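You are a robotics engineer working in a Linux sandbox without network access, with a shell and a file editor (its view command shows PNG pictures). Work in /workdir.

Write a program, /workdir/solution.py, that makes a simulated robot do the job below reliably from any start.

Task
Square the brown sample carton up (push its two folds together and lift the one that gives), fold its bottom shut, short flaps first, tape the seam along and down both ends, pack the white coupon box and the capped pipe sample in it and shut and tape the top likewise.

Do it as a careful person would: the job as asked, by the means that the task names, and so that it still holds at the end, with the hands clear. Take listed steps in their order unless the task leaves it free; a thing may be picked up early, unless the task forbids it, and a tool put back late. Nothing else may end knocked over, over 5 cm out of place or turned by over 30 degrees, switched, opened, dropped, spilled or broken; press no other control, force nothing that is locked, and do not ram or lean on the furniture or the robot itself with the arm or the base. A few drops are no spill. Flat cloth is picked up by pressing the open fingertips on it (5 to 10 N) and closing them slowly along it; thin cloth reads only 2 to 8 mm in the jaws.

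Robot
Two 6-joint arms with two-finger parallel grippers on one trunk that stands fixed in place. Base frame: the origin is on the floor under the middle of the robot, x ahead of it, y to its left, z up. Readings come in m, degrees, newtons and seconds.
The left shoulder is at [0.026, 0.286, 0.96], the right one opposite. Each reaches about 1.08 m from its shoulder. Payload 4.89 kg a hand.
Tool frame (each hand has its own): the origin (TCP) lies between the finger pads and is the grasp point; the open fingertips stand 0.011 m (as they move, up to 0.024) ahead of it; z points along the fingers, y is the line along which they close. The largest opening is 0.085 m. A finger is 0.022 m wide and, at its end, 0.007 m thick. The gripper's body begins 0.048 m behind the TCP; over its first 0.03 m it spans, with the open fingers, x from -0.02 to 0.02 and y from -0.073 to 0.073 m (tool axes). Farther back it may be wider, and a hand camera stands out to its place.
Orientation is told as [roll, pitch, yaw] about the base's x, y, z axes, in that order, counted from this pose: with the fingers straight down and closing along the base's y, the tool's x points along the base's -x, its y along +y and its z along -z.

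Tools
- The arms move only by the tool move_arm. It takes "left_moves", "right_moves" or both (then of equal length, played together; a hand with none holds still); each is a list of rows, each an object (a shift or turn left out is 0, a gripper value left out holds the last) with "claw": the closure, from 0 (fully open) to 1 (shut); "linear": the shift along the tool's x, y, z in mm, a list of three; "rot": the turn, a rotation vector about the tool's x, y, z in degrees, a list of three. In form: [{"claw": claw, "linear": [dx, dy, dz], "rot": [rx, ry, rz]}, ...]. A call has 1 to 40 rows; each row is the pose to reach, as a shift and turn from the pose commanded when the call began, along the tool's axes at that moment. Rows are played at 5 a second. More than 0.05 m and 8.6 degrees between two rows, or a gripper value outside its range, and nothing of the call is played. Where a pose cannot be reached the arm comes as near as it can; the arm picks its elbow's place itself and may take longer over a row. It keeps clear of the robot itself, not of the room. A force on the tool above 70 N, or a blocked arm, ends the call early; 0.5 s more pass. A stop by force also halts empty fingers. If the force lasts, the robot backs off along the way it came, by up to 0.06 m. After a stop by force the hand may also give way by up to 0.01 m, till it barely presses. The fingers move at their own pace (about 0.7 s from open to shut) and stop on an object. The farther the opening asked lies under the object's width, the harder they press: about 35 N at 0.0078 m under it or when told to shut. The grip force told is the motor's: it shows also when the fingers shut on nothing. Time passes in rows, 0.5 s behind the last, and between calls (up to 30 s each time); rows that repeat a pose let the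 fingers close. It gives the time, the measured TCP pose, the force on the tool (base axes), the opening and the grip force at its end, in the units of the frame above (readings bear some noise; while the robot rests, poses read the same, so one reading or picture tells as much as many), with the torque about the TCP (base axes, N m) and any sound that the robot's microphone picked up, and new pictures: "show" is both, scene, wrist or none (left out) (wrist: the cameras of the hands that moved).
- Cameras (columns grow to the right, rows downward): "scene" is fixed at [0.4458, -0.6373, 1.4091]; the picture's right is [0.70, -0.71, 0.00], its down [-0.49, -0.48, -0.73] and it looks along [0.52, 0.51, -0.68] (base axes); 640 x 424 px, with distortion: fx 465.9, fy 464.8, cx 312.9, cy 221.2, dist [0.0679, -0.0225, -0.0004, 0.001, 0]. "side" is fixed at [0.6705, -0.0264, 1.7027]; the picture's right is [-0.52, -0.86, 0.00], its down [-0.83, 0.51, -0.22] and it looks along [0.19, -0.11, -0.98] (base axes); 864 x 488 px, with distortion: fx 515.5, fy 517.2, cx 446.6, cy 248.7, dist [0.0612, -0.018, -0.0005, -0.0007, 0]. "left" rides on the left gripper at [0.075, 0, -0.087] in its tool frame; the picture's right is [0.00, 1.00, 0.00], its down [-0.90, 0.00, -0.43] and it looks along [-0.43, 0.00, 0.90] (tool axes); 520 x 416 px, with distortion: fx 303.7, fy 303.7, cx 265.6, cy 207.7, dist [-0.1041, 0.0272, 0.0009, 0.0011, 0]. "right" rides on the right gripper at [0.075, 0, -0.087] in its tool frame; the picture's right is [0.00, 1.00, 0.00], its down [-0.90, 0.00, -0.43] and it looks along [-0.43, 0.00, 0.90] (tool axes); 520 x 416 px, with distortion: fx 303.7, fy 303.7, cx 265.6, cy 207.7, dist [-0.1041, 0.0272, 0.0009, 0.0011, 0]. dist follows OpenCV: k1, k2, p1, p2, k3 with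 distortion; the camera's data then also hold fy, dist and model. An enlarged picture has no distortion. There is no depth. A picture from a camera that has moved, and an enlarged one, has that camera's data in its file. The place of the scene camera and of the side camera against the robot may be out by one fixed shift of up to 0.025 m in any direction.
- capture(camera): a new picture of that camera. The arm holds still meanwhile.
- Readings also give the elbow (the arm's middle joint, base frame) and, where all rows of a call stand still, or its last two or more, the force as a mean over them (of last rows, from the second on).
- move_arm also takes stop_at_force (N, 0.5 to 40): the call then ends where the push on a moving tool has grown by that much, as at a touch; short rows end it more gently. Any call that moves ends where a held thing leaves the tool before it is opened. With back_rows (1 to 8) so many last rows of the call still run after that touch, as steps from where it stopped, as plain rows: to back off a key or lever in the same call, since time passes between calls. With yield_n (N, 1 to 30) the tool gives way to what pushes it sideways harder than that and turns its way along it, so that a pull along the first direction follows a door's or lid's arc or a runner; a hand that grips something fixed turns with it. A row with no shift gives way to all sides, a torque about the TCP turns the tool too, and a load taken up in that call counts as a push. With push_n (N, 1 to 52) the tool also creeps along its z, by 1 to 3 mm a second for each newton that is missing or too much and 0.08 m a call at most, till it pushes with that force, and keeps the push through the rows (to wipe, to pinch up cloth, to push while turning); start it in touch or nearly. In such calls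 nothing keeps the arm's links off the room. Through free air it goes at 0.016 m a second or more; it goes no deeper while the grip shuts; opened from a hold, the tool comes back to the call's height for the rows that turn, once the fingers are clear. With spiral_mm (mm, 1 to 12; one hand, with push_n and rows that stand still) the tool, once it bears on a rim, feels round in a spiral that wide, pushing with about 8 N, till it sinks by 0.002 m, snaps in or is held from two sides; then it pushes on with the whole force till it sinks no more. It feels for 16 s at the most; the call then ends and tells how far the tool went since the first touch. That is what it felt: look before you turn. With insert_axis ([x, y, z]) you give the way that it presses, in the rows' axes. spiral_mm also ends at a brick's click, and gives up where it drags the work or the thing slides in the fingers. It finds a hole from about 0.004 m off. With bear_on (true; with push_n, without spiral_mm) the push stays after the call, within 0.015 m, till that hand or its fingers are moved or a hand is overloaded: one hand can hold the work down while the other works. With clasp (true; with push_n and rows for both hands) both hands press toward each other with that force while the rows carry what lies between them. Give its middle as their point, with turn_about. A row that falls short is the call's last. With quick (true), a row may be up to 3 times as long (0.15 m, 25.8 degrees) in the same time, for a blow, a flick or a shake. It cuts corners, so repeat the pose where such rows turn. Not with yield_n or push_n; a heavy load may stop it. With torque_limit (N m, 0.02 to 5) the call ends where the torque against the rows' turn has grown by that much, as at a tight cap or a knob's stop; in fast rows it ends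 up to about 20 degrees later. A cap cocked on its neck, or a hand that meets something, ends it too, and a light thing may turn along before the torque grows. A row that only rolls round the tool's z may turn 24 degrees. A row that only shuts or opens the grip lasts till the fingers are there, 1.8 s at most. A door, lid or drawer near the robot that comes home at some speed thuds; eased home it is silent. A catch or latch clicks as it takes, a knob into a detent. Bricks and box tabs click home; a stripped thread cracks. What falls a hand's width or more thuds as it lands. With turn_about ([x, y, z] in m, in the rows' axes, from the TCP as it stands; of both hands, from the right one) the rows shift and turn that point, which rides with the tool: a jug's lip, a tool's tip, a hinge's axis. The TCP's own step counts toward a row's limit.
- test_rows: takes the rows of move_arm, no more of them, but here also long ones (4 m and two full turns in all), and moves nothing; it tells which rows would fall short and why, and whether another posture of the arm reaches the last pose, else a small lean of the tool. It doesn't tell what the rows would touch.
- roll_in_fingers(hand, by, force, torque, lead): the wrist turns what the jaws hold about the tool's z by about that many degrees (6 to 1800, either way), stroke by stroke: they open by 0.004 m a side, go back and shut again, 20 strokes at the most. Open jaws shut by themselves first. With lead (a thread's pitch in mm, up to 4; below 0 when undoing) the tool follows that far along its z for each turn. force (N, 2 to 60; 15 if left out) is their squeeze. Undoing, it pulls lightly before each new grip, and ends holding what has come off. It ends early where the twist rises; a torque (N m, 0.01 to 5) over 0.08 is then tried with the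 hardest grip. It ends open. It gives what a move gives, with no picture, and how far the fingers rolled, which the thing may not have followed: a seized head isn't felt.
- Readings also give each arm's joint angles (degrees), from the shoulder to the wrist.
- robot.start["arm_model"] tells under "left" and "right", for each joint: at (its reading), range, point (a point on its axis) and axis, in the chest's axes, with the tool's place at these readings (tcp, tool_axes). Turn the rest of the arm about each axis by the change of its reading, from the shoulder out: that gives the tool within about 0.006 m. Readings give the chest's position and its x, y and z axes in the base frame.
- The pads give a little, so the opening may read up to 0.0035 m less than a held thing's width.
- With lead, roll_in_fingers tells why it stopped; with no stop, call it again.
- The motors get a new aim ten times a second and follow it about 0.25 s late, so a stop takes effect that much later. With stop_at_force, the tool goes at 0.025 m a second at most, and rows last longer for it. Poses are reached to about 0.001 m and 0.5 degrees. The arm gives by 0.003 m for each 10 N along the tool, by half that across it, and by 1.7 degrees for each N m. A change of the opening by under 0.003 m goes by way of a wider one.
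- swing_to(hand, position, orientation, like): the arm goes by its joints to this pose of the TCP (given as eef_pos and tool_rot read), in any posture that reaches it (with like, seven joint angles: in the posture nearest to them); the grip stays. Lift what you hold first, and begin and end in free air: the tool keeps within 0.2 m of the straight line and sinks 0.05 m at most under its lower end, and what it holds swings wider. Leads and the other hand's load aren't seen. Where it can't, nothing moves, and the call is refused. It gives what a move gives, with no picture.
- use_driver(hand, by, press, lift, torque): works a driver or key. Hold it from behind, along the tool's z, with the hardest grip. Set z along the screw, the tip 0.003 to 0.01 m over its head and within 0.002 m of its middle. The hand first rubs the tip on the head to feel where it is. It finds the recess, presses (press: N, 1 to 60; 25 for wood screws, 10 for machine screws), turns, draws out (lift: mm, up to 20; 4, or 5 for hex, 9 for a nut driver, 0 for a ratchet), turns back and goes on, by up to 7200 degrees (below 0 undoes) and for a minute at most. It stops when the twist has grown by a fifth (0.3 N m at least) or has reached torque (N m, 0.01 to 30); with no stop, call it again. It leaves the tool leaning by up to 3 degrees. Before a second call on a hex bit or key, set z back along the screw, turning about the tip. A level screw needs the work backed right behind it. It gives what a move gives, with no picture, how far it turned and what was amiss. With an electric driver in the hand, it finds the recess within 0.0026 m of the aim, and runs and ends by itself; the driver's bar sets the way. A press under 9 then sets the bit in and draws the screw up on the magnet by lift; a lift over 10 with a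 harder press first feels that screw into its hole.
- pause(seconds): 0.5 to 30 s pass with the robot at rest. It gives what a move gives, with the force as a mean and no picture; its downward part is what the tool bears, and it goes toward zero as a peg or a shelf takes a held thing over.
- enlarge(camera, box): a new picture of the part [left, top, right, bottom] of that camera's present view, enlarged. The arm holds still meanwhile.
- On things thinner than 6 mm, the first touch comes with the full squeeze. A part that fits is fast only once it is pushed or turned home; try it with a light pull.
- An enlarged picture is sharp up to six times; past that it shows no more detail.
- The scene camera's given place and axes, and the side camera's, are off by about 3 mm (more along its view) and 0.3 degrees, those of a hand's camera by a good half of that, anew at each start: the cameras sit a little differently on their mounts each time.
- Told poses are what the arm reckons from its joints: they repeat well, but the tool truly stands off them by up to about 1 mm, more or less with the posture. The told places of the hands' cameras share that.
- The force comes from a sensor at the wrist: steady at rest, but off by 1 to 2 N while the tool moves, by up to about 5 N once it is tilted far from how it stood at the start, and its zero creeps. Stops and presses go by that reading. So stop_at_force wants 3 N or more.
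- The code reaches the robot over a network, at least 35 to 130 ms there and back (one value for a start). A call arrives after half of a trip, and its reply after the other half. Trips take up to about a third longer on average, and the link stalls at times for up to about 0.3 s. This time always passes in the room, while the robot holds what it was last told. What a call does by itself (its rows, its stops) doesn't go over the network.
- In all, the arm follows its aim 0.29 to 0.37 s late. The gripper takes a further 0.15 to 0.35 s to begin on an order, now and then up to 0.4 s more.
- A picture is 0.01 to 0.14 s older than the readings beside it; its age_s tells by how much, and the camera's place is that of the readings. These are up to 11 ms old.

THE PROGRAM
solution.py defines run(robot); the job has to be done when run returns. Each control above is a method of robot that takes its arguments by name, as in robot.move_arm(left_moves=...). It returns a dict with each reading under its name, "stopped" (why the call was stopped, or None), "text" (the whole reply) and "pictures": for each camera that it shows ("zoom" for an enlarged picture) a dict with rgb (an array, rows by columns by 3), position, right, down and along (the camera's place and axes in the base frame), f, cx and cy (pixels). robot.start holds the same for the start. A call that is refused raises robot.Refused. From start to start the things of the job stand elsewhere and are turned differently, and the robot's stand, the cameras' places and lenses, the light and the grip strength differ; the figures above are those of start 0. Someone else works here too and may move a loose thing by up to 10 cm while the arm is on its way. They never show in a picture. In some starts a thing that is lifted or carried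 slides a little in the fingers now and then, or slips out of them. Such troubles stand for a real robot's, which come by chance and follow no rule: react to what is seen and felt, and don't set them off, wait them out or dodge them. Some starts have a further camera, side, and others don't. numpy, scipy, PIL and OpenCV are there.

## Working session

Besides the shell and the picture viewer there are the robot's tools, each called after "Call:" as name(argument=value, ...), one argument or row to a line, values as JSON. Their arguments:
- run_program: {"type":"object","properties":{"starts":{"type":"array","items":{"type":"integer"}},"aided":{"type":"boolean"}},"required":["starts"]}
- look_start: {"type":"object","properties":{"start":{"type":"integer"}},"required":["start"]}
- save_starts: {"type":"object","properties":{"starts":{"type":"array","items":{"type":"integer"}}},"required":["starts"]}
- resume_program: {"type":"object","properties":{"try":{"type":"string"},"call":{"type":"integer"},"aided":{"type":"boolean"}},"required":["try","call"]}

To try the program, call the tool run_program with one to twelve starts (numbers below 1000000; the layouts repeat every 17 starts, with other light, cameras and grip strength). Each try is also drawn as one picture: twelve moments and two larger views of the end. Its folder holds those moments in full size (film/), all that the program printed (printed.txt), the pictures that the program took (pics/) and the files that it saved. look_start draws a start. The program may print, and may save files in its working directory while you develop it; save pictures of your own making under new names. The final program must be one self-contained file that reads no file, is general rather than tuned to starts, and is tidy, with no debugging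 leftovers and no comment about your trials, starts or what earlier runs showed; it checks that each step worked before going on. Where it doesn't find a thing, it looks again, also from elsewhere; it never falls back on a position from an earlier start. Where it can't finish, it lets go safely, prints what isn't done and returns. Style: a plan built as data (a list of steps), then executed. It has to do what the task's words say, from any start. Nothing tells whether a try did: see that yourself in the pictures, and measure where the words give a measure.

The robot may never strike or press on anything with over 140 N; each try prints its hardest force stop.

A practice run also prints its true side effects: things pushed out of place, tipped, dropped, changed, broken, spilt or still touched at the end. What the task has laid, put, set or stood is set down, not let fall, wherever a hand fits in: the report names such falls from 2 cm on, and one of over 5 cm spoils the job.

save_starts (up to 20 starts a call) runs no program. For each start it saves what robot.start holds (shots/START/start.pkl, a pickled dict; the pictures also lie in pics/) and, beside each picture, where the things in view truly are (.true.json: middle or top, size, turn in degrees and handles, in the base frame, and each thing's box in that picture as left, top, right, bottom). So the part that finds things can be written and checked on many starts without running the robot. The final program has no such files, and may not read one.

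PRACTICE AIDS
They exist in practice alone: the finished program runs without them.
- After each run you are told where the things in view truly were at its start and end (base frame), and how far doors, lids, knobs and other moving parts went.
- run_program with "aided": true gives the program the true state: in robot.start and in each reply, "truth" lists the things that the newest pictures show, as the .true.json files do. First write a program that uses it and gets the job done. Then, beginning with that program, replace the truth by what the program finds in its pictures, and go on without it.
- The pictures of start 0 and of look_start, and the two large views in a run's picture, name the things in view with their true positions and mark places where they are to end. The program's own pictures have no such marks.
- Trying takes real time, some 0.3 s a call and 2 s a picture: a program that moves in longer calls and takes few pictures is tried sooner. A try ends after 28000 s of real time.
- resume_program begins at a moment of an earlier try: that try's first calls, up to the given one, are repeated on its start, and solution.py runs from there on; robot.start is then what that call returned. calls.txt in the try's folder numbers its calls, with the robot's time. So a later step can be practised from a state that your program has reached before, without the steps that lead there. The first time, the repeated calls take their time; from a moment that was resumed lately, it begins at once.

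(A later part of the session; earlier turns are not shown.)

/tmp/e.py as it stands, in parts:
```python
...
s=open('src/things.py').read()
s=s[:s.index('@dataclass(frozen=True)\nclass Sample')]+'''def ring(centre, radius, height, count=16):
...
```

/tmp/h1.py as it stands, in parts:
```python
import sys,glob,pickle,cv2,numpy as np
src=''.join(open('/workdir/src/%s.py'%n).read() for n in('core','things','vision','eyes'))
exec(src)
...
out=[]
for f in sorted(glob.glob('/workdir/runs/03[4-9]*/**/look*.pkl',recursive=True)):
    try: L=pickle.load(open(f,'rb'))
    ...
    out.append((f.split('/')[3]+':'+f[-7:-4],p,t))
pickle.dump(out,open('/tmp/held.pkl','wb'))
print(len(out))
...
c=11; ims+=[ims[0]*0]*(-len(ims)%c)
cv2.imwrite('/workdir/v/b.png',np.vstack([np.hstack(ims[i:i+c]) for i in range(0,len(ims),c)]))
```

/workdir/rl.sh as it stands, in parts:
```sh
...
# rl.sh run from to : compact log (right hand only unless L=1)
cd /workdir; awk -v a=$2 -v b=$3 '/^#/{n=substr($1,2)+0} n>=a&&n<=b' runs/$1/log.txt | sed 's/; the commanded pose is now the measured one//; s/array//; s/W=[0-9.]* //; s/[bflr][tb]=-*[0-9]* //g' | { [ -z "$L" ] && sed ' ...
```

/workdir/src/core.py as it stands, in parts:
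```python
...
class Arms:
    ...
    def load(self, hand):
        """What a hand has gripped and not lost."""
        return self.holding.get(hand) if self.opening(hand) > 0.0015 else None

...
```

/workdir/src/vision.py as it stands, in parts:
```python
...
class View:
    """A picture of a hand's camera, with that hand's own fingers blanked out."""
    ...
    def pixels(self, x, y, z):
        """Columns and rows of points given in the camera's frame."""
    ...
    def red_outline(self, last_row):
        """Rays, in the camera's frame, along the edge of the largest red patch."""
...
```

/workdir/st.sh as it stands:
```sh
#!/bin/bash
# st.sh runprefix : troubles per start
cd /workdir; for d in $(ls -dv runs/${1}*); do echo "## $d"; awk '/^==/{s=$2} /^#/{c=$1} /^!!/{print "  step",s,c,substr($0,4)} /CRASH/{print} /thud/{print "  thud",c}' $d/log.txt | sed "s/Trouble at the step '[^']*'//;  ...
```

Call:
run_program(
  starts=[11,18,19,20,21,22,23,24],
  aided=true,
)

```text
start 11: the program ran to its end; ended at 969 s after 416 calls; force stops 0; side effects: none; picture: runs/040_start11/film.png
truly, at the start (base frame, m): white coupon box middle [0.879, 0.112, 0.756], turned 18.0 degrees; brown sample carton inside top [0.804, -0.173, 0.818], turned -99.0 degrees; capped pipe sample middle [0.854, -0.012, 0.762], turned -84.0 degrees; brown sample carton back bottom flap middle [0.737, -0.314, 0.751], turned to 0.0 degrees (shut 90.0, open 0.0); brown sample carton right bottom flap middle [0.735, -0.349, 0.744], turned to -0.0 degrees (shut 90.0, open 0.0); brown sample carton back wall middle [0.825, -0.328, 0.751], turned to 178.0 degrees (shut 90.0, open 0.0); brown sample carton right wall middle [0.819, -0.363, 0.744], turned to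 2.0 degrees (shut 90.0, open 0.0); brown sample carton front bottom flap middle [0.76, -0.166, 0.742], turned to 0.0 degrees (shut 90.0, open 0.0); brown sample carton left bottom flap middle [0.769, -0.132, 0.748], turned to 0.0 degrees (shut 90.0, open 0.0); brown sample carton back top flap middle [0.913, -0.341, 0.751], turned to 0.0 degrees (shut 90.0, open 0.0); brown sample carton right top flap middle [0.903, -0.375, 0.744], turned to -0.0 degrees (shut 90.0, open 0.0); brown sample carton left wall middle [0.853, -0.145, 0.748], turned to 2.0 degrees (shut 90.0, open 0.0); red tape gun middle [0.834, -0.586, 0.769], turned 10.0 degrees; brown sample carton front top flap middle [0.935, -0.193, 0.742], turned to 0.0 degrees (shut 90.0, open 0.0)
truly, at the end (base frame, m): brown sample carton middle [0.727, 0.024, 0.792], turned 2.0 degrees; white coupon box middle [0.726, -0.093, 0.763], turned -177.0 degrees; brown sample carton inside top [0.729, -0.052, 0.748], turned 2.0 degrees; capped pipe sample middle [0.724, -0.016, 0.765], turned 118.0 degrees; brown sample carton back top flap middle [0.731, -0.091, 0.843], turned to 90.1 degrees (shut 90.0, open 0.0); brown sample carton front top flap middle [0.728, -0.014, 0.843], turned to 90.3 degrees (shut 90.0, open 0.0); brown sample carton left top flap middle [0.656, -0.054, 0.839], turned to 90.1 degrees (shut 90.0, open 0.0); brown sample carton back wall middle [0.733, -0.129, 0.792], turned to 90.7 degrees (shut 90.0, open 0.0); brown sample carton right top flap middle [0.803, -0.051, 0.839], turned to 90.1 degrees (shut 90.0, open 0.0); brown sample carton left wall middle [0.618, -0.056, 0.792], turned to 89.3 degrees (shut 90.0, open 0.0)
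truly, parts that move: brown sample carton back bottom flap turns from 90 (shut) to 0 (open) degrees: 0 at the start, 0 to 90.3 on the way, 90 at the end; brown sample carton right bottom flap turns from 90 (shut) to 0 (open) degrees: -0 at the start, -0.3 to 156.3 on the way, 89.7 at the end; brown sample carton back wall turns from 90 (shut) to 0 (open) degrees: 178 at the start, 45 to 178 on the way, 90.7 at the end; brown sample carton right wall turns from 90 (shut) to 0 (open) degrees: 2 at the start, 2 to 135 on the way, 89.3 at the end; brown sample carton front bottom flap turns from 90 (shut) to 0 (open) degrees: 0 at the start, -0.2 to 90.4 on the way, 90 at the end; brown sample carton left bottom flap turns from 90 (shut) to 0 (open) degrees: 0 at the start, -2.1 to 162.5 on the way, 89.7 at the end; brown sample carton back top flap turns from 90 (shut) to 0 (open) degrees: 0 at the start, 0 to 90.4 on the way, 90.1 at the end; brown sample carton right top flap turns from 90 (shut) to 0 (open) degrees: -0 at the start, -0 to 156 on the way, 90.1 at the end
('DONE',)

start 18: the program ran to its end; ended at 944 s after 419 calls; force stops 0; side effects: none; picture: runs/040_start18/film.png
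truly, at the start (base frame, m): brown sample carton middle [0.797, -0.136, 0.742], turned -76.0 degrees; white coupon box middle [0.664, 0.089, 0.756], turned -53.0 degrees; brown sample carton inside top [0.753, -0.147, 0.818], turned -76.0 degrees; capped pipe sample middle [0.792, 0.222, 0.762], turned -123.0 degrees; brown sample carton back bottom flap middle [0.748, -0.303, 0.751], turned to 0.0 degrees (shut 90.0, open 0.0); brown sample carton back wall middle [0.834, -0.281, 0.751], turned to 178.0 degrees (shut 90.0, open 0.0); brown sample carton front bottom flap middle [0.711, -0.158, 0.742], turned to 0.0 degrees (shut 90.0, open 0.0); brown sample carton left bottom flap middle [0.706, -0.123, 0.748], turned to 0.0 degrees (shut 90.0, open 0.0); red tape gun middle [0.882, -0.488, 0.769], turned 2.0 degrees; brown sample carton back top flap middle [0.92, -0.259, 0.751], turned to 0.0 degrees (shut 90.0, open 0.0); brown sample carton left wall middle [0.788, -0.102, 0.748], turned to 2.0 degrees (shut 90.0, open 0.0)
truly, at the end (base frame, m): brown sample carton middle [0.723, 0.028, 0.792], turned 1.0 degrees; white coupon box middle [0.724, -0.086, 0.763], turned -179.0 degrees; brown sample carton inside top [0.725, -0.049, 0.748], turned 1.0 degrees; capped pipe sample middle [0.728, -0.008, 0.765], turned 68.0 degrees; brown sample carton front top flap middle [0.724, -0.01, 0.843], turned to 90.3 degrees (shut 90.0, open 0.0); brown sample carton back top flap middle [0.727, -0.087, 0.843], turned to 90.1 degrees (shut 90.0, open 0.0); brown sample carton left top flap middle [0.652, -0.05, 0.839], turned to 90.0 degrees (shut 90.0, open 0.0); brown sample carton back wall middle [0.728, -0.126, 0.792], turned to 90.7 degrees (shut 90.0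, open 0.0); brown sample carton right top flap middle [0.799, -0.048, 0.839], turned to 90.0 degrees (shut 90.0, open 0.0); brown sample carton left wall middle [0.614, -0.051, 0.792], turned to 89.3 degrees (shut 90.0, open 0.0)
truly, parts that move: brown sample carton back bottom flap turns from 90 (shut) to 0 (open) degrees: 0 at the start, 0 to 90.4 on the way, 90 at the end; brown sample carton back wall turns from 90 (shut) to 0 (open) degrees: 178 at the start, 45 to 178 on the way, 90.7 at the end; brown sample carton front bottom flap turns from 90 (shut) to 0 (open) degrees: 0 at the start, -0.8 to 90.4 on the way, 90 at the end; brown sample carton left bottom flap turns from 90 (shut) to 0 (open) degrees: 0 at the start, -2.2 to 158.5 on the way, 89.7 at the end; brown sample carton back top flap turns from 90 (shut) to 0 (open) degrees: 0 at the start, 0 to 90.3 on the way, 90.1 at the end; brown sample carton left wall turns from 90 (shut) to 0 (open) degrees: 2 at the start, 2 to 135 on the way, 89.3 at the end; brown sample carton left top flap turns from 90 (shut) to 0 (open) degrees: 0 at the start, 0 to 157.2 on the way, 90 at the end; brown sample carton front top flap turns from 90 (shut) to 0 (open) degrees: 0 at the start, -0.5 to 90.3 on the way, 90.3 at the end
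("Trouble at 'make room': the left fingers stand 0.0000 m apart, not 0.0500 m",)
("Trouble at 'make room': a sample still lies in the way",)
('DONE',)

start 19: the program ran to its end; ended at 1282 s after 548 calls; force stops 0; side effects: none; picture: runs/040_start19/film.png
truly, at the start (base frame, m): brown sample carton middle [0.781, 0.004, 0.742], turned -99.0 degrees; white coupon box middle [0.809, 0.193, 0.756], turned -103.0 degrees; brown sample carton inside top [0.737, 0.011, 0.818], turned -99.0 degrees; capped pipe sample middle [0.73, 0.247, 0.762], turned 161.0 degrees; brown sample carton back bottom flap middle [0.669, -0.13, 0.751], turned to 0.0 degrees (shut 90.0, open 0.0); brown sample carton back wall middle [0.757, -0.144, 0.751], turned to 178.0 degrees (shut 90.0, open 0.0); brown sample carton back top flap middle [0.845, -0.158, 0.751], turned to 0.0 degrees (shut 90.0, open 0.0); brown sample carton front bottom flap middle [0.693, 0.018, 0.742], turned to 0.0 degrees (shut 90.0, open 0.0); brown sample carton left bottom flap middle [0.703, 0.052, 0.748], turned to 0.0 degrees (shut 90.0, open 0.0); red tape gun middle [0.834, -0.436, 0.769], turned 10.0 degrees; brown sample carton left wall middle [0.786, 0.039, 0.748], turned to 2.0 degrees (shut 90.0, open 0.0); brown sample carton front top flap middle [0.869, -0.01, 0.742], turned to 0.0 degrees (shut 90.0, open 0.0); brown sample carton left top flap middle [0.87, 0.025, 0.748], turned to 0.0 degrees (shut 90.0, open 0.0)
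truly, at the end (base frame, m): brown sample carton middle [0.728, 0.027, 0.792], turned 1.0 degrees; white coupon box middle [0.725, -0.085, 0.763], turned -179.0 degrees; brown sample carton inside top [0.729, -0.049, 0.748], turned 1.0 degrees; capped pipe sample middle [0.726, -0.009, 0.765], turned -13.0 degrees; brown sample carton front top flap middle [0.728, -0.011, 0.843], turned to 90.3 degrees (shut 90.0, open 0.0); brown sample carton back top flap middle [0.73, -0.088, 0.843], turned to 90.1 degrees (shut 90.0, open 0.0); brown sample carton left top flap middle [0.656, -0.05, 0.839], turned to 90.0 degrees (shut 90.0, open 0.0); brown sample carton back wall middle [0.731, -0.126, 0.792], turned to 90.5 degrees (shut 90.0, open 0.0); brown sample carton right top flap middle [0.803, -0.049, 0.839], turned to 90.0 degrees (shut 90.0, open 0.0); brown sample carton left wall middle [0.617, -0.051, 0.792], turned to 89.5 degrees (shut 90.0, open 0.0)
truly, parts that move: brown sample carton back bottom flap turns from 90 (shut) to 0 (open) degrees: 0 at the start, 0 to 90.5 on the way, 90 at the end; brown sample carton back wall turns from 90 (shut) to 0 (open) degrees: 178 at the start, 45 to 178 on the way, 90.5 at the end; brown sample carton back top flap turns from 90 (shut) to 0 (open) degrees: 0 at the start, -0.1 to 90.5 on the way, 90.1 at the end; brown sample carton front bottom flap turns from 90 (shut) to 0 (open) degrees: 0 at the start, -0.6 to 90.5 on the way, 90 at the end; brown sample carton left bottom flap turns from 90 (shut) to 0 (open) degrees: 0 at the start, -3.2 to 157.9 on the way, 89.7 at the end; brown sample carton left wall turns from 90 (shut) to 0 (open) degrees: 2 at the start, 2 to 135 on the way, 89.5 at the end; brown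 sample carton front top flap turns from 90 (shut) to 0 (open) degrees: 0 at the start, -1.5 to 90.5 on the way, 90.3 at the end; brown sample carton left top flap turns from 90 (shut) to 0 (open) degrees: 0 at the start, 0 to 158.7 on the way, 90 at the end
("Trouble at 'tape the bottom': the tape gun has slipped in the fingers",)
("Trouble at 'tape the bottom': the carton does not have the shape that it should",)
("Trouble at 'tape the bottom': the tape gun has slipped in the fingers",)
("Trouble at 'tape the bottom': the carton does not have the shape that it should",)
("Trouble at 'tape the bottom': the tape gun has slipped in the fingers",)
("Trouble at 'tape the bottom': the carton does not have the shape that it should",)
("Trouble at 'tape the top': the tape gun has slipped in the fingers",)
("Trouble at 'tape the top': the carton does not have the shape that it should",)
('DONE',)

start 20: the program ran to its end; ended at 1005 s after 436 calls; force stops 0; side effects: none; picture: runs/040_start20/film.png
truly, at the start (base frame, m): brown sample carton middle [0.701, -0.291, 0.742], turned -73.0 degrees; white coupon box middle [0.844, -0.059, 0.756], turned 67.0 degrees; brown sample carton inside top [0.658, -0.304, 0.818], turned -73.0 degrees; capped pipe sample middle [0.651, -0.096, 0.762], turned -170.0 degrees; brown sample carton back bottom flap middle [0.66, -0.461, 0.751], turned to 0.0 degrees (shut 90.0, open 0.0); brown sample carton right bottom flap middle [0.674, -0.493, 0.744], turned to -0.0 degrees (shut 90.0, open 0.0); brown sample carton back wall middle [0.745, -0.434, 0.751], turned to 178.0 degrees (shut 90.0, open 0.0); brown sample carton right wall middle [0.755, -0.468, 0.744], turned to 2.0 degrees (shut 90.0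, open 0.0); brown sample carton front bottom flap middle [0.616, -0.317, 0.742], turned to 0.0 degrees (shut 90.0, open 0.0); brown sample carton left bottom flap middle [0.609, -0.283, 0.748], turned to 0.0 degrees (shut 90.0, open 0.0); brown sample carton back top flap middle [0.83, -0.408, 0.751], turned to 0.0 degrees (shut 90.0, open 0.0); brown sample carton right top flap middle [0.836, -0.443, 0.744], turned to -0.0 degrees (shut 90.0, open 0.0); brown sample carton left wall middle [0.69, -0.258, 0.748], turned to 2.0 degrees (shut 90.0, open 0.0); brown sample carton front top flap middle [0.785, -0.265, 0.742], turned to 0.0 degrees (shut 90.0, open 0.0); brown sample carton left top flap middle [0.771, -0.233, 0.748], turned to 0.0 degrees (shut 90.0, open 0.0); red tape gun middle [0.817, -0.669, 0.769], turned 16.0 degrees
truly, at the end (base frame, m): brown sample carton middle [0.725, 0.029, 0.792], turned 1.0 degrees; white coupon box middle [0.727, -0.082, 0.763], turned 179.0 degrees; brown sample carton inside top [0.726, -0.048, 0.748], turned 1.0 degrees; capped pipe sample middle [0.726, -0.009, 0.765], turned 33.0 degrees; brown sample carton front top flap middle [0.726, -0.009, 0.843], turned to 90.4 degrees (shut 90.0, open 0.0); brown sample carton back top flap middle [0.727, -0.087, 0.843], turned to 90.1 degrees (shut 90.0, open 0.0); brown sample carton left top flap middle [0.653, -0.049, 0.838], turned to 91.0 degrees (shut 90.0, open 0.0); brown sample carton back wall middle [0.727, -0.125, 0.792], turned to 90.3 degrees (shut 90.0, open 0.0); brown sample carton right top flap middle [0.8, -0.047, 0.838], turned to 91.0 degrees (shut 90.0, open 0.0); brown sample carton left wall middle [0.614, -0.049, 0.792], turned to 89.7 degrees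 (shut 90.0, open 0.0)
truly, parts that move: brown sample carton back bottom flap turns from 90 (shut) to 0 (open) degrees: 0 at the start, 0 to 90.3 on the way, 90 at the end; brown sample carton right bottom flap turns from 90 (shut) to 0 (open) degrees: -0 at the start, -0.2 to 158.3 on the way, 89.7 at the end; brown sample carton back wall turns from 90 (shut) to 0 (open) degrees: 178 at the start, 45 to 178 on the way, 90.3 at the end; brown sample carton right wall turns from 90 (shut) to 0 (open) degrees: 2 at the start, 2 to 135 on the way, 89.7 at the end; brown sample carton front bottom flap turns from 90 (shut) to 0 (open) degrees: 0 at the start, -0.2 to 90.3 on the way, 90 at the end; brown sample carton left bottom flap turns from 90 (shut) to 0 (open) degrees: 0 at the start, -2.2 to 159.8 on the way, 89.7 at the end; brown sample carton back top flap turns from 90 (shut) to 0 (open) degrees: 0 at the start, -0.2 to 90.5 on the way, 90.1 at the end; brown sample carton right top flap turns from 90 (shut) to 0 (open) degrees: -0 at the start, -0 to 157.4 on the way, 91 at the end
("Trouble at 'slide the flat carton between the hands': the flat carton is not on the work spot",)
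('DONE',)

start 21: the program ran to its end; ended at 978 s after 434 calls; force stops 0; side effects: none; picture: runs/040_start21/film.png
truly, at the start (base frame, m): brown sample carton middle [0.857, -0.057, 0.742], turned -83.0 degrees; white coupon box middle [0.998, 0.248, 0.756], turned -28.0 degrees; brown sample carton inside top [0.813, -0.062, 0.818], turned -83.0 degrees; capped pipe sample middle [0.815, 0.23, 0.762], turned -21.0 degrees; brown sample carton back bottom flap middle [0.787, -0.216, 0.751], turned to 0.0 degrees (shut 90.0, open 0.0); brown sample carton front bottom flap middle [0.769, -0.067, 0.742], turned to 0.0 degrees (shut 90.0, open 0.0); brown sample carton left bottom flap middle [0.768, -0.032, 0.748], turned to 0.0 degrees (shut 90.0, open 0.0); brown sample carton back wall middle [0.875, -0.205, 0.751], turned to 178.0 degrees (shut 90.0, open 0.0); red tape gun middle [0.844, -0.395, 0.769], turned -12.0 degrees; brown sample carton left wall middle [0.853, -0.022, 0.748], turned to 2.0 degrees (shut 90.0, open 0.0)
truly, at the end (base frame, m): brown sample carton middle [0.726, 0.027, 0.792], turned 1.0 degrees; white coupon box middle [0.724, -0.091, 0.763], turned -178.0 degrees; brown sample carton inside top [0.727, -0.049, 0.748], turned 1.0 degrees; capped pipe sample middle [0.722, -0.013, 0.765], turned 169.0 degrees; brown sample carton back top flap middle [0.729, -0.088, 0.843], turned to 90.1 degrees (shut 90.0, open 0.0); brown sample carton front top flap middle [0.727, -0.011, 0.843], turned to 90.3 degrees (shut 90.0, open 0.0); brown sample carton left top flap middle [0.654, -0.05, 0.839], turned to 90.0 degrees (shut 90.0, open 0.0); brown sample carton back wall middle [0.729, -0.126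, 0.792], turned to 90.5 degrees (shut 90.0, open 0.0); brown sample carton right top flap middle [0.801, -0.049, 0.839], turned to 90.0 degrees (shut 90.0, open 0.0); brown sample carton left wall middle [0.616, -0.051, 0.792], turned to 89.5 degrees (shut 90.0, open 0.0)
truly, parts that move: brown sample carton back bottom flap turns from 90 (shut) to 0 (open) degrees: 0 at the start, 0 to 90.3 on the way, 90 at the end; brown sample carton front bottom flap turns from 90 (shut) to 0 (open) degrees: 0 at the start, -0.7 to 90.3 on the way, 90 at the end; brown sample carton left bottom flap turns from 90 (shut) to 0 (open) degrees: 0 at the start, -2.7 to 157.9 on the way, 89.7 at the end; brown sample carton back wall turns from 90 (shut) to 0 (open) degrees: 178 at the start, 45 to 178 on the way, 90.5 at the end; brown sample carton left wall turns from 90 (shut) to 0 (open) degrees: 2 at the start, 2 to 135 on the way, 89.5 at the end; brown sample carton right bottom flap turns from 90 (shut) to 0 (open) degrees: -0 at the start, -0.4 to 158.6 on the way, 89.7 at the end; brown sample carton left top flap turns from 90 (shut) to 0 (open) degrees: 0 at the start, 0 to 160 on the way, 90 at the end; brown sample carton front top flap turns from 90 (shut) to 0 (open) degrees: 0 at the start, 0 to 90.3 on the way, 90.3 at the end
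("Trouble at 'tape the bottom': the tape gun has slipped in the fingers",)
("Trouble at 'tape the bottom': the carton does not have the shape that it should",)
('DONE',)

start 22: the program ran to its end; ended at 952 s after 399 calls; force stops 0; side effects: none; picture: runs/040_start22/film.png
truly, at the start (base frame, m): brown sample carton middle [0.765, -0.081, 0.742], turned -55.0 degrees; white coupon box middle [0.888, 0.122, 0.756], turned -102.0 degrees; brown sample carton inside top [0.729, -0.106, 0.818], turned -55.0 degrees; capped pipe sample middle [0.744, 0.186, 0.762], turned -25.0 degrees; brown sample carton back bottom flap middle [0.777, -0.255, 0.751], turned to 0.0 degrees (shut 90.0, open 0.0); brown sample carton front bottom flap middle [0.692, -0.131, 0.742], turned to 0.0 degrees (shut 90.0, open 0.0); brown sample carton left bottom flap middle [0.676, -0.1, 0.748], turned to 0.0 degrees (shut 90.0, open 0.0); brown sample carton back wall middle [0.851, -0.204, 0.751], turned to 178.0 degrees (shut 90.0, open 0.0); brown sample carton left wall middle [0.745, -0.052, 0.748], turned to 2.0 degrees (shut 90.0, open 0.0); brown sample carton left top flap middle [0.815, -0.004, 0.748], turned to 0.0 degrees (shut 90.0, open 0.0); brown sample carton back top flap middle [0.924, -0.154, 0.751], turned to 0.0 degrees (shut 90.0, open 0.0); brown sample carton front top flap middle [0.839, -0.03, 0.742], turned to 0.0 degrees (shut 90.0, open 0.0); red tape gun middle [0.876, -0.468, 0.769], turned 26.0 degrees
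truly, at the end (base frame, m): brown sample carton middle [0.724, 0.028, 0.792], turned 0.0 degrees; white coupon box middle [0.726, -0.086, 0.763], turned -179.0 degrees; brown sample carton inside top [0.725, -0.049, 0.748], turned 0.0 degrees; capped pipe sample middle [0.724, -0.009, 0.765], turned 170.0 degrees; brown sample carton front top flap middle [0.724, -0.01, 0.843], turned to 90.3 degrees (shut 90.0, open 0.0); brown sample carton back top flap middle [0.727, -0.088, 0.843], turned to 90.1 degrees (shut 90.0, open 0.0); brown sample carton left top flap middle [0.652, -0.049, 0.839], turned to 90.0 degrees (shut 90.0, open 0.0); brown sample carton back wall middle [0.727, -0.126, 0.792], turned to 90.8 degrees (shut 90.0, open 0.0); brown sample carton right top flap middle [0.799, -0.049, 0.839], turned to 90.1 degrees (shut 90.0, open 0.0); brown sample carton left wall middle [0.614, -0.05, 0.792], turned to 89.2 degrees (shut 90.0, open 0.0)
truly, parts that move: brown sample carton back bottom flap turns from 90 (shut) to 0 (open) degrees: 0 at the start, 0 to 90.3 on the way, 90 at the end; brown sample carton front bottom flap turns from 90 (shut) to 0 (open) degrees: 0 at the start, -1.7 to 90.3 on the way, 90 at the end; brown sample carton left bottom flap turns from 90 (shut) to 0 (open) degrees: 0 at the start, -3.8 to 159.4 on the way, 89.7 at the end; brown sample carton back wall turns from 90 (shut) to 0 (open) degrees: 178 at the start, 45 to 178 on the way, 90.8 at the end; brown sample carton left wall turns from 90 (shut) to 0 (open) degrees: 2 at the start, 2 to 135 on the way, 89.2 at the end; brown sample carton left top flap turns from 90 (shut) to 0 (open) degrees: 0 at the start, 0 to 158 on the way, 90 at the end; brown sample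 carton back top flap turns from 90 (shut) to 0 (open) degrees: 0 at the start, -0.2 to 90.3 on the way, 90.1 at the end; brown sample carton front top flap turns from 90 (shut) to 0 (open) degrees: 0 at the start, -0.3 to 90.3 on the way, 90.3 at the end
('DONE',)

start 23: the program ran to its end; ended at 1170 s after 519 calls; force stops 0; side effects: none; picture: runs/040_start23/film.png
truly, at the start (base frame, m): white coupon box middle [0.94, 0.062, 0.756], turned -16.0 degrees; brown sample carton inside top [0.767, -0.114, 0.818], turned -117.0 degrees; capped pipe sample middle [0.783, 0.182, 0.762], turned -20.0 degrees; brown sample carton back bottom flap middle [0.659, -0.228, 0.751], turned to 0.0 degrees (shut 90.0, open 0.0); brown sample carton right bottom flap middle [0.647, -0.261, 0.744], turned to -0.0 degrees (shut 90.0, open 0.0); brown sample carton back wall middle [0.739, -0.268, 0.751], turned to 178.0 degrees (shut 90.0, open 0.0); brown sample carton right wall middle [0.723, -0.299, 0.744], turned to 2.0 degrees (shut 90.0, open 0.0); brown sample carton front bottom flap middle [0.727, -0.094, 0.742], turned to 0.0 degrees (shut 90.0, open 0.0); brown sample carton left bottom flap middle [0.746, -0.064, 0.748], turned to 0.0 degrees (shut 90.0, open 0.0); brown sample carton back top flap middle [0.818, -0.308, 0.751], turned to 0.0 degrees (shut 90.0, open 0.0); brown sample carton right top flap middle [0.798, -0.337, 0.744], turned to -0.0 degrees (shut 90.0, open 0.0); brown sample carton left wall middle [0.822, -0.103, 0.748], turned to 2.0 degrees (shut 90.0, open 0.0); brown sample carton front top flap middle [0.886, -0.174, 0.742], turned to 0.0 degrees (shut 90.0, open 0.0); brown sample carton left top flap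 middle [0.898, -0.141, 0.748], turned to 0.0 degrees (shut 90.0, open 0.0)
truly, at the end (base frame, m): brown sample carton middle [0.723, 0.024, 0.792], turned 2.0 degrees; white coupon box middle [0.729, -0.088, 0.763], turned -176.0 degrees; brown sample carton inside top [0.726, -0.053, 0.748], turned 2.0 degrees; capped pipe sample middle [0.727, -0.013, 0.765], turned 172.0 degrees; brown sample carton back top flap middle [0.731, -0.091, 0.843], turned to 90.1 degrees (shut 90.0, open 0.0); brown sample carton front top flap middle [0.725, -0.014, 0.843], turned to 90.3 degrees (shut 90.0, open 0.0); brown sample carton left top flap middle [0.654, -0.055, 0.839], turned to 90.0 degrees (shut 90.0, open 0.0); brown sample carton back wall middle [0.732, -0.13, 0.792], turned to 91.3 degrees (shut 90.0, open 0.0); brown sample carton right top flap middle [0.802, -0.051, 0.839], turned to 90.1 degrees (shut 90.0, open 0.0); brown sample carton left wall middle [0.616, -0.057, 0.792], turned to 88.7 degrees (shut 90.0, open 0.0)
truly, parts that move: brown sample carton back bottom flap turns from 90 (shut) to 0 (open) degrees: 0 at the start, 0 to 90.3 on the way, 90 at the end; brown sample carton right bottom flap turns from 90 (shut) to 0 (open) degrees: -0 at the start, -0.2 to 159 on the way, 89.7 at the end; brown sample carton back wall turns from 90 (shut) to 0 (open) degrees: 178 at the start, 45 to 178 on the way, 91.3 at the end; brown sample carton right wall turns from 90 (shut) to 0 (open) degrees: 2 at the start, 2 to 135 on the way, 88.7 at the end; brown sample carton front bottom flap turns from 90 (shut) to 0 (open) degrees: 0 at the start, 0 to 90.3 on the way, 90 at the end; brown sample carton left bottom flap turns from 90 (shut) to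 0 (open) degrees: 0 at the start, -2.2 to 161.2 on the way, 89.7 at the end; brown sample carton back top flap turns from 90 (shut) to 0 (open) degrees: 0 at the start, 0 to 90.4 on the way, 90.1 at the end; brown sample carton right top flap turns from 90 (shut) to 0 (open) degrees: -0 at the start, -0 to 158.9 on the way, 90.1 at the end
("Trouble at 'make room': the left fingers stand 0.0000 m apart, not 0.0500 m",)
("Trouble at 'make room': a sample still lies in the way",)
("Trouble at 'tape the top': the tape gun has slipped in the fingers",)
("Trouble at 'tape the top': the carton does not have the shape that it should",)
("Trouble at 'tape the top': the tape gun has slipped in the fingers",)
("Trouble at 'tape the top': the carton does not have the shape that it should",)
("Trouble at 'tape the top': the tape gun has slipped in the fingers",)
("Trouble at 'tape the top': the carton does not have the shape that it should",)
('DONE',)

start 24: the program ran to its end; ended at 944 s after 416 calls; force stops 0; side effects: none; picture: runs/040_start24/film.png
truly, at the start (base frame, m): brown sample carton middle [0.804, -0.144, 0.742], turned -80.0 degrees; white coupon box middle [0.867, 0.025, 0.756], turned -179.0 degrees; brown sample carton inside top [0.76, -0.152, 0.818], turned -80.0 degrees; capped pipe sample middle [0.691, 0.097, 0.762], turned -112.0 degrees; brown sample carton back bottom flap middle [0.741, -0.307, 0.751], turned to 0.0 degrees (shut 90.0, open 0.0); red tape gun middle [0.813, -0.516, 0.769], turned 12.0 degrees; brown sample carton back wall middle [0.829, -0.292, 0.751], turned to 178.0 degrees (shut 90.0, open 0.0); brown sample carton front bottom flap middle [0.716, -0.159, 0.742], turned to 0.0 degrees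 (shut 90.0, open 0.0); brown sample carton left bottom flap middle [0.714, -0.124, 0.748], turned to 0.0 degrees (shut 90.0, open 0.0); brown sample carton back top flap middle [0.916, -0.277, 0.751], turned to 0.0 degrees (shut 90.0, open 0.0); brown sample carton left wall middle [0.798, -0.11, 0.748], turned to 2.0 degrees (shut 90.0, open 0.0); brown sample carton front top flap middle [0.891, -0.129, 0.742], turned to 0.0 degrees (shut 90.0, open 0.0)
truly, at the end (base frame, m): brown sample carton middle [0.726, 0.026, 0.792], turned 0.0 degrees; white coupon box middle [0.726, -0.086, 0.763], turned 0.0 degrees; brown sample carton inside top [0.727, -0.051, 0.748], turned 0.0 degrees; capped pipe sample middle [0.725, -0.011, 0.765], turned 88.0 degrees; brown sample carton back top flap middle [0.728, -0.089, 0.843], turned to 90.1 degrees (shut 90.0, open 0.0); brown sample carton front top flap middle [0.727, -0.012, 0.843], turned to 90.3 degrees (shut 90.0, open 0.0); brown sample carton left top flap middle [0.654, -0.051, 0.839], turned to 90.1 degrees (shut 90.0, open 0.0); brown sample carton back wall middle [0.729, -0.128, 0.792], turned to 90.5 degrees (shut 90.0, open 0.0); brown sample carton right top flap middle [0.801, -0.05, 0.839], turned to 90.0 degrees (shut 90.0, open 0.0); brown sample carton left wall middle [0.616, -0.052, 0.792], turned to 89.5 degrees (shut 90.0, open 0.0)
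truly, parts that move: brown sample carton back bottom flap turns from 90 (shut) to 0 (open) degrees: 0 at the start, 0 to 90.4 on the way, 90 at the end; brown sample carton back wall turns from 90 (shut) to 0 (open) degrees: 178 at the start, 45 to 178 on the way, 90.5 at the end; brown sample carton front bottom flap turns from 90 (shut) to 0 (open) degrees: 0 at the start, 0 to 90.4 on the way, 90 at the end; brown sample carton left bottom flap turns from 90 (shut) to 0 (open) degrees: 0 at the start, -2.5 to 162.8 on the way, 89.7 at the end; brown sample carton back top flap turns from 90 (shut) to 0 (open) degrees: 0 at the start, -0.1 to 90.3 on the way, 90.1 at the end; brown sample carton left wall turns from 90 (shut) to 0 (open) degrees: 2 at the start, 2 to 135 on the way, 89.5 at the end; brown sample carton front top flap turns from 90 (shut) to 0 (open) degrees: 0 at the start, -0.4 to 90.3 on the way, 90.3 at the end; brown sample carton left top flap turns from 90 (shut) to 0 (open) degrees: 0 at the start, 0 to 162 on the way, 90.1 at the end
('DONE',)
```

```bash
cd /workdir; cp -r src old/src_040; ./st.sh 040 | grep -v "shape that"; for s in 19 21 23; do echo $s; grep -h "held" runs/040_start$s/log.txt | sed 's/  look//; s/ held//; s/  */ /g' | paste -sd';' | cut -c1-1500; done; grep -h "tape \[" runs/040_*/log.txt | awk '{print $3,$4,$5,$6}' | sort | uniq -c | sort -rn | head
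```

```text
## runs/040_start11
  step 19 #414 DONE
## runs/040_start18
  step 1 #20 Trouble at 'make room': the left fingers stand 0.0000 m apart, not 0.0500 m
  step 1 #32 Trouble at 'make room': a sample still lies in the way
  step 19 #417 DONE
## runs/040_start19
  step 8 #127 Trouble at 'tape the bottom': the tape gun has slipped in the fingers
  step 8 #155 Trouble at 'tape the bottom': the tape gun has slipped in the fingers
  step 8 #197 Trouble at 'tape the bottom': the tape gun has slipped in the fingers
  step 18 #433 Trouble at 'tape the top': the tape gun has slipped in the fingers
  step 19 #546 DONE
## runs/040_start20
  step 2 #60 Trouble at 'slide the flat carton between the hands': the flat carton is not on the work spot
  step 19 #434 DONE
## runs/040_start21
  step 8 #112 Trouble at 'tape the bottom': the tape gun has slipped in the fingers
  step 19 #432 DONE
## runs/040_start22
  step 19 #397 DONE
## runs/040_start23
  step 1 #22 Trouble at 'make room': the left fingers stand 0.0000 m apart, not 0.0500 m
  step 1 #34 Trouble at 'make room': a sample still lies in the way
  step 18 #340 Trouble at 'tape the top': the tape gun has slipped in the fingers
  step 18 #381 Trouble at 'tape the top': the tape gun has slipped in the fingers
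  step 18 #409 Trouble at 'tape the top': the tape gun has slipped in the fingers
  step 19 #517 DONE
## runs/040_start24
  step 19 #414 DONE
19
#95 L[727,-12,958] F[-0.1,2.8,1.4] o60.0 R[725,-90,957] F[1.4,-1.8,2.4] o59.6 | stopped in row 8 (left hand): the thing left the tool; the commanded pose is now the measured one W=89.0 bb=68 fb=66 lb=89 rb=89 C[728,24,866] y179 t90;21 [3. 0. 0.4] 0.4 err [-0. -1.4];22 [-2.5 0. -0.7] -2.3 err [-5. -3.4];23 [-2.4 0. -2.2] -1.7 err [-5.8 -6.2];24 [ -4.7 0. -15.1] 6.5 err [ -6.3 -46.8];#131 L[676,-52,998] F[-0.5,1.2,0.6] o60.0 R[843,-54,1204] F[2.0,-0.2,-6.1] o22.0 | stopped in row 3 (left hand): the thing left the tool; the commanded pose is now the measured one W=89.2 bb=53 bt=2 fb=53 lb=88 rb=88 C[727,22,866] y179 t90;29 [-3.4 0. -1.1] 0.4 err [-3. -1.5];30 [-0.9 0. 16.7] -13.7 err [ 0.2 51.6];35 [1.7 0. 0. ] -0.5 err [0.5 2.8];36 [-1. 0. -0.8] -1.5 err [-2.8 -2. ];37 [-1. 0. -2.6] -0.8 err [-2.7 -5.2];38 [ -4.3 0. -14.2] 6.4 err [ -5. -41.];#201 L[676,-55,988] F[0.1,1.1,0.1] o60.0 R[846,-56,1202] F[1.0,-0.3,-4.2] o22.0 | stopped in row 3 (left hand): the thing left the tool; the commanded pose is now the measured one W=89.4 bb=53 bt=2 fb=53 ft=-1 lb=88 rb=88 C[728,20,866] y178 t90;43 [-1.6 0. 1.1] 0.7 err [-2. -0.7];44 [-0.9 0. -0.6] -3.7 err [-0.7 1.8];45 [-1. 0. -1.9] -2.9 err [-0.5 -3.7];46 [-1.2 0. -0.2] -4.4 err [-1.1 3.1];#248 L[675,-56,949] F[-0.5,0.7,-0.4] o84.8 | stopped in row 4 (left hand): the thing left the tool; the commanded pose is now the measured one W=89.7 bb=90 fb=90 lb=90 rb=90 C[728,22,866] y178 t90;47 [-1.1 0. 14.3] -13.4 err [ 0.4 47. ];75 [4.3 0. 0.8]
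21
21 [0.8 0. 2.9] 0.4 err [-4.9 1.2];22 [-15.2 0. -13.7] 11.7 err [-19. -51.4];27 [-0.7 0. -0.4] -0.2 err [-5.3 -0.9];28 [-15.1 0. 0.1] 0.2 err [-19.4 -0.8];29 [-0. 0. 0.5] 0.1 err [-4.7 -0.9];30 [-0.5 0. 0.6] -0.6 err [-4.7 0. ];#166 L[681,-54,945] F[-0.2,-0.5,2.0] o85.1 | stopped in row 4 (left hand): the thing left the tool; the commanded pose is now the measured one W=89.4 bb=90 fb=90 ft=1 lb=90 rb=90 C[729,25,866] y179 t90;31 [-0.5 0. 0.3] -0.2 err [-4.3 -0.3];59 [-0.3 0. 0.4] 0.0 err [-4.7 -0.2];60 [-13.1 0. -0.1] -0.5 err [-16.9 -0.9];61 [-0. 0. -0.4] -0.3 err [-4.3 -2.8];62 [-0.5 0. -0. ] -1.6 err [-3.9 0.1];#371 L[680,-53,872] F[-1.0,-0.4,2.6] o85.1 | stopped in row 4 (left hand): the thing left the tool; the commanded pose is now the measured one W=89.4 bb=90 bt=90 fb=90 ft=90 lb=90 lt=90 rt=90 C[726,27,792] y1 t90;63 [-1.1 0. -0.3] -1.5 err [-4.2 -1.5]
23
#118 L[728,-10,961] F[1.5,1.4,1.6] o58.8 R[728,-91,961] F[-0.3,-3.5,0.2] o63.3 | stopped in row 9 (right hand): the thing left the tool; the commanded pose is now the measured one W=88.2 bb=59 fb=65 ft=1 lb=89 rb=89 C[729,31,866] y180 t90;26 [-2.4 0. 1.1] 0.9 err [-0.5 -2.1];27 [-2.1 0. -0.8] -5.4 err [ 2.2 -0.5];28 [-1.9 0. 0.1] -5.6 err [2.1 4.3];29 [-1.9 0. -0.7] -6.0 err [3. 2.8];30 [-2.7 0. -0.2] -6.8 err [2.3 5.3];#237 L[737,51,808] F[0.5,-1.8,0.3] o55.3 R[736,-154,809] F[-1.3,-3.4,-3.0] o54.2 | stopped in row 3 (right hand): the thing left the tool; the commanded pose is now the measured one W=88.5 bb=90 fb=90 ft=1 lb=90 rb=90 C[734,26,792] y-1 t90;#324 L[727,-12,886] F[1.4,1.1,1.6] o59.5 R[731,-92,887] F[-0.2,-3.4,-0.8] o59.2 | stopped in row 9 (left hand): the thing left the tool; the commanded pose is now the measured one W=88.9 bb=90 bt=64 fb=90 ft=63 lb=90 lt=88 rb=90 rt=88 C[723,24,792] y2 t90;58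 [ 5.8 0. -0.2] -0.5 err [2.5 0.8];59 [-4.9 0. 27.9] -21.7 err [-4.9 84.8];64 [-4.4 0. -0.8] 0.5 err [-3.4 -1.8];65 [-2.2 0. -0.3] -4.8 err [0.7 2.1];66 [-2. 0. -0.3] -4.8 err [0.8 4. ];67 [-3.1 0. 1.2] -7.0 err [0.1 6.9];#385 L[682,-56,895] F[0.8,2.4,0.7] o58.4 R[852,-51,1129] F[-0.1,-2.1,-7.9] o22.0 | stopped in row 3 (left hand): the thing left the tool; the commanded pose is now the measured one W=88.8 bb=90 bt=61 fb=90 ft=64 lb=90 lt=88 rb=90 rt=88 C[723,24,792] y2 t90;72 [4. 0. 0.7] -0.3 err [0.1 2. ];73 [-4.3 0. 28.2] -21.8 err [-4.1 86.7];78 [-3.4 0. 1.8] -0.1 err
     15 [1. 1. 1.] 
      8 [1. 1. 0.] 
      8 [0. 1. 1.] 
      1 [0.88 1. 1. ]
```

View /workdir/runs/040_start19/film.png

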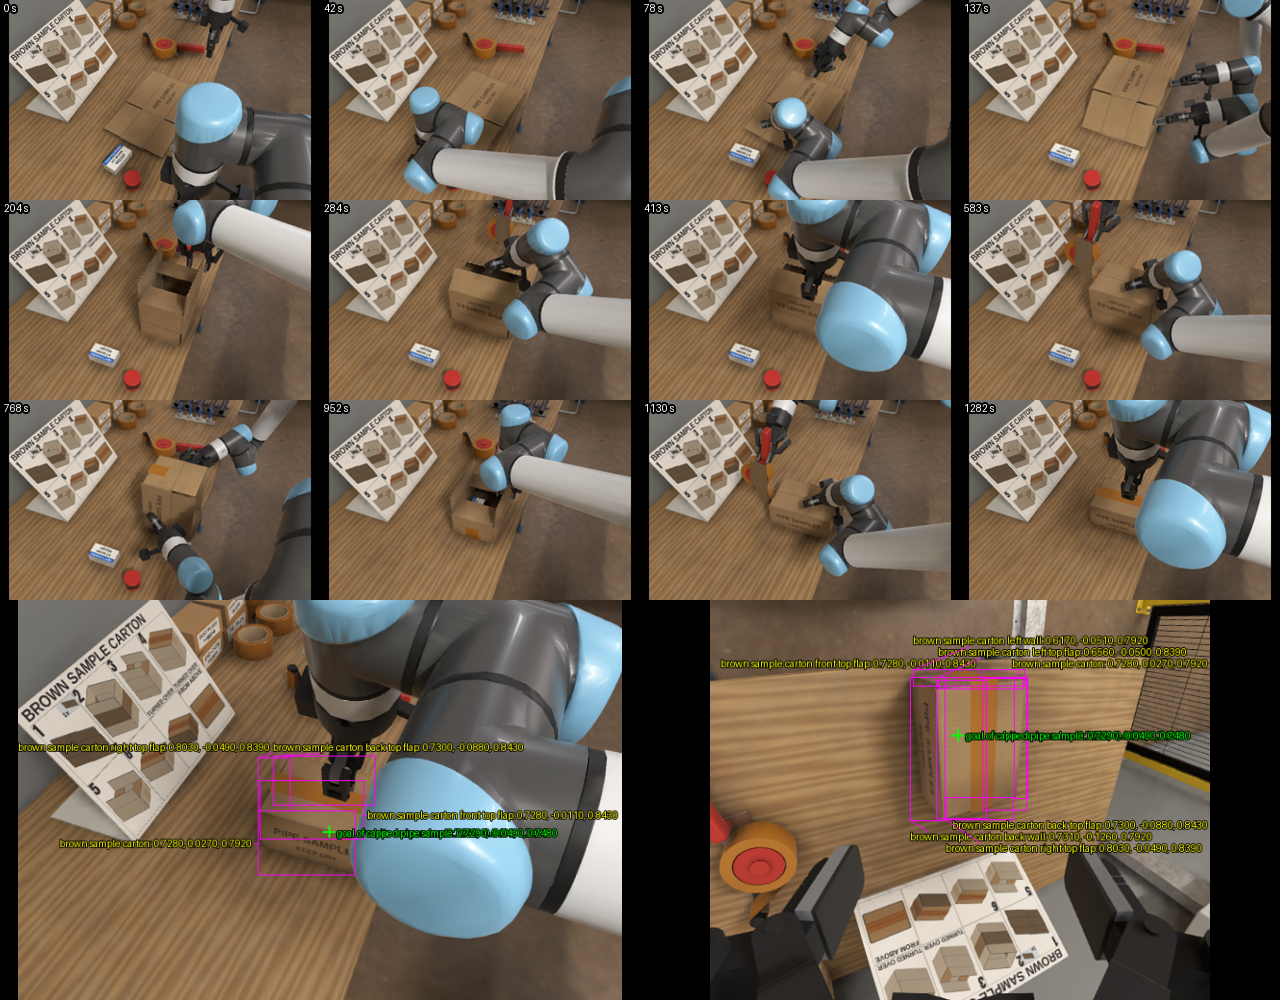

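```bash
cd /workdir && sed -i 's#runs/03\[4-9\]\*#runs/0[34][0-9]*#; s#^ims=\[\]#sys.exit()#' /tmp/h1.py && python3 /tmp/h1.py && cat > /tmp/h3.py <<'EOF'
import sys,glob,pickle,cv2,numpy as np
src=''.join(open('/workdir/src/%s.py'%n).read() for n in('core','things','vision','eyes'))
exec(src)
D={n:(p,t) for n,p,t in pickle.load(open('/tmp/held.pkl','rb'))}
ims=[]
for n in sys.argv[1:]:
    p,t=D[n]; v=View(p,p['tool'],p['opening']); im=p['rgb'][...,::-1].copy()
    for u,w in zip(*v.pixels(*v.red_outline(300).T)): cv2.circle(im,(int(u),int(w)),2,(0,255,0),-1)
    cv2.putText(im,n,(5,405),0,.7,(0,255,255),2); ims.append(cv2.resize(im,None,fx=.7,fy=.7,interpolation=cv2.INTER_AREA))
c=4; ims+=[ims[0]*0]*(-len(ims)%c)
cv2.imwrite('/workdir/v/b.png',np.vstack([np.hstack(ims[i:i+c]) for i in range(0,len(ims),c)]))
EOF
python3 /tmp/h3.py 040_start19:0{21,23,24,30,47} 040_start21:0{21,22,28} 040_start23:0{58,59,65,67}
```

```text
338
```

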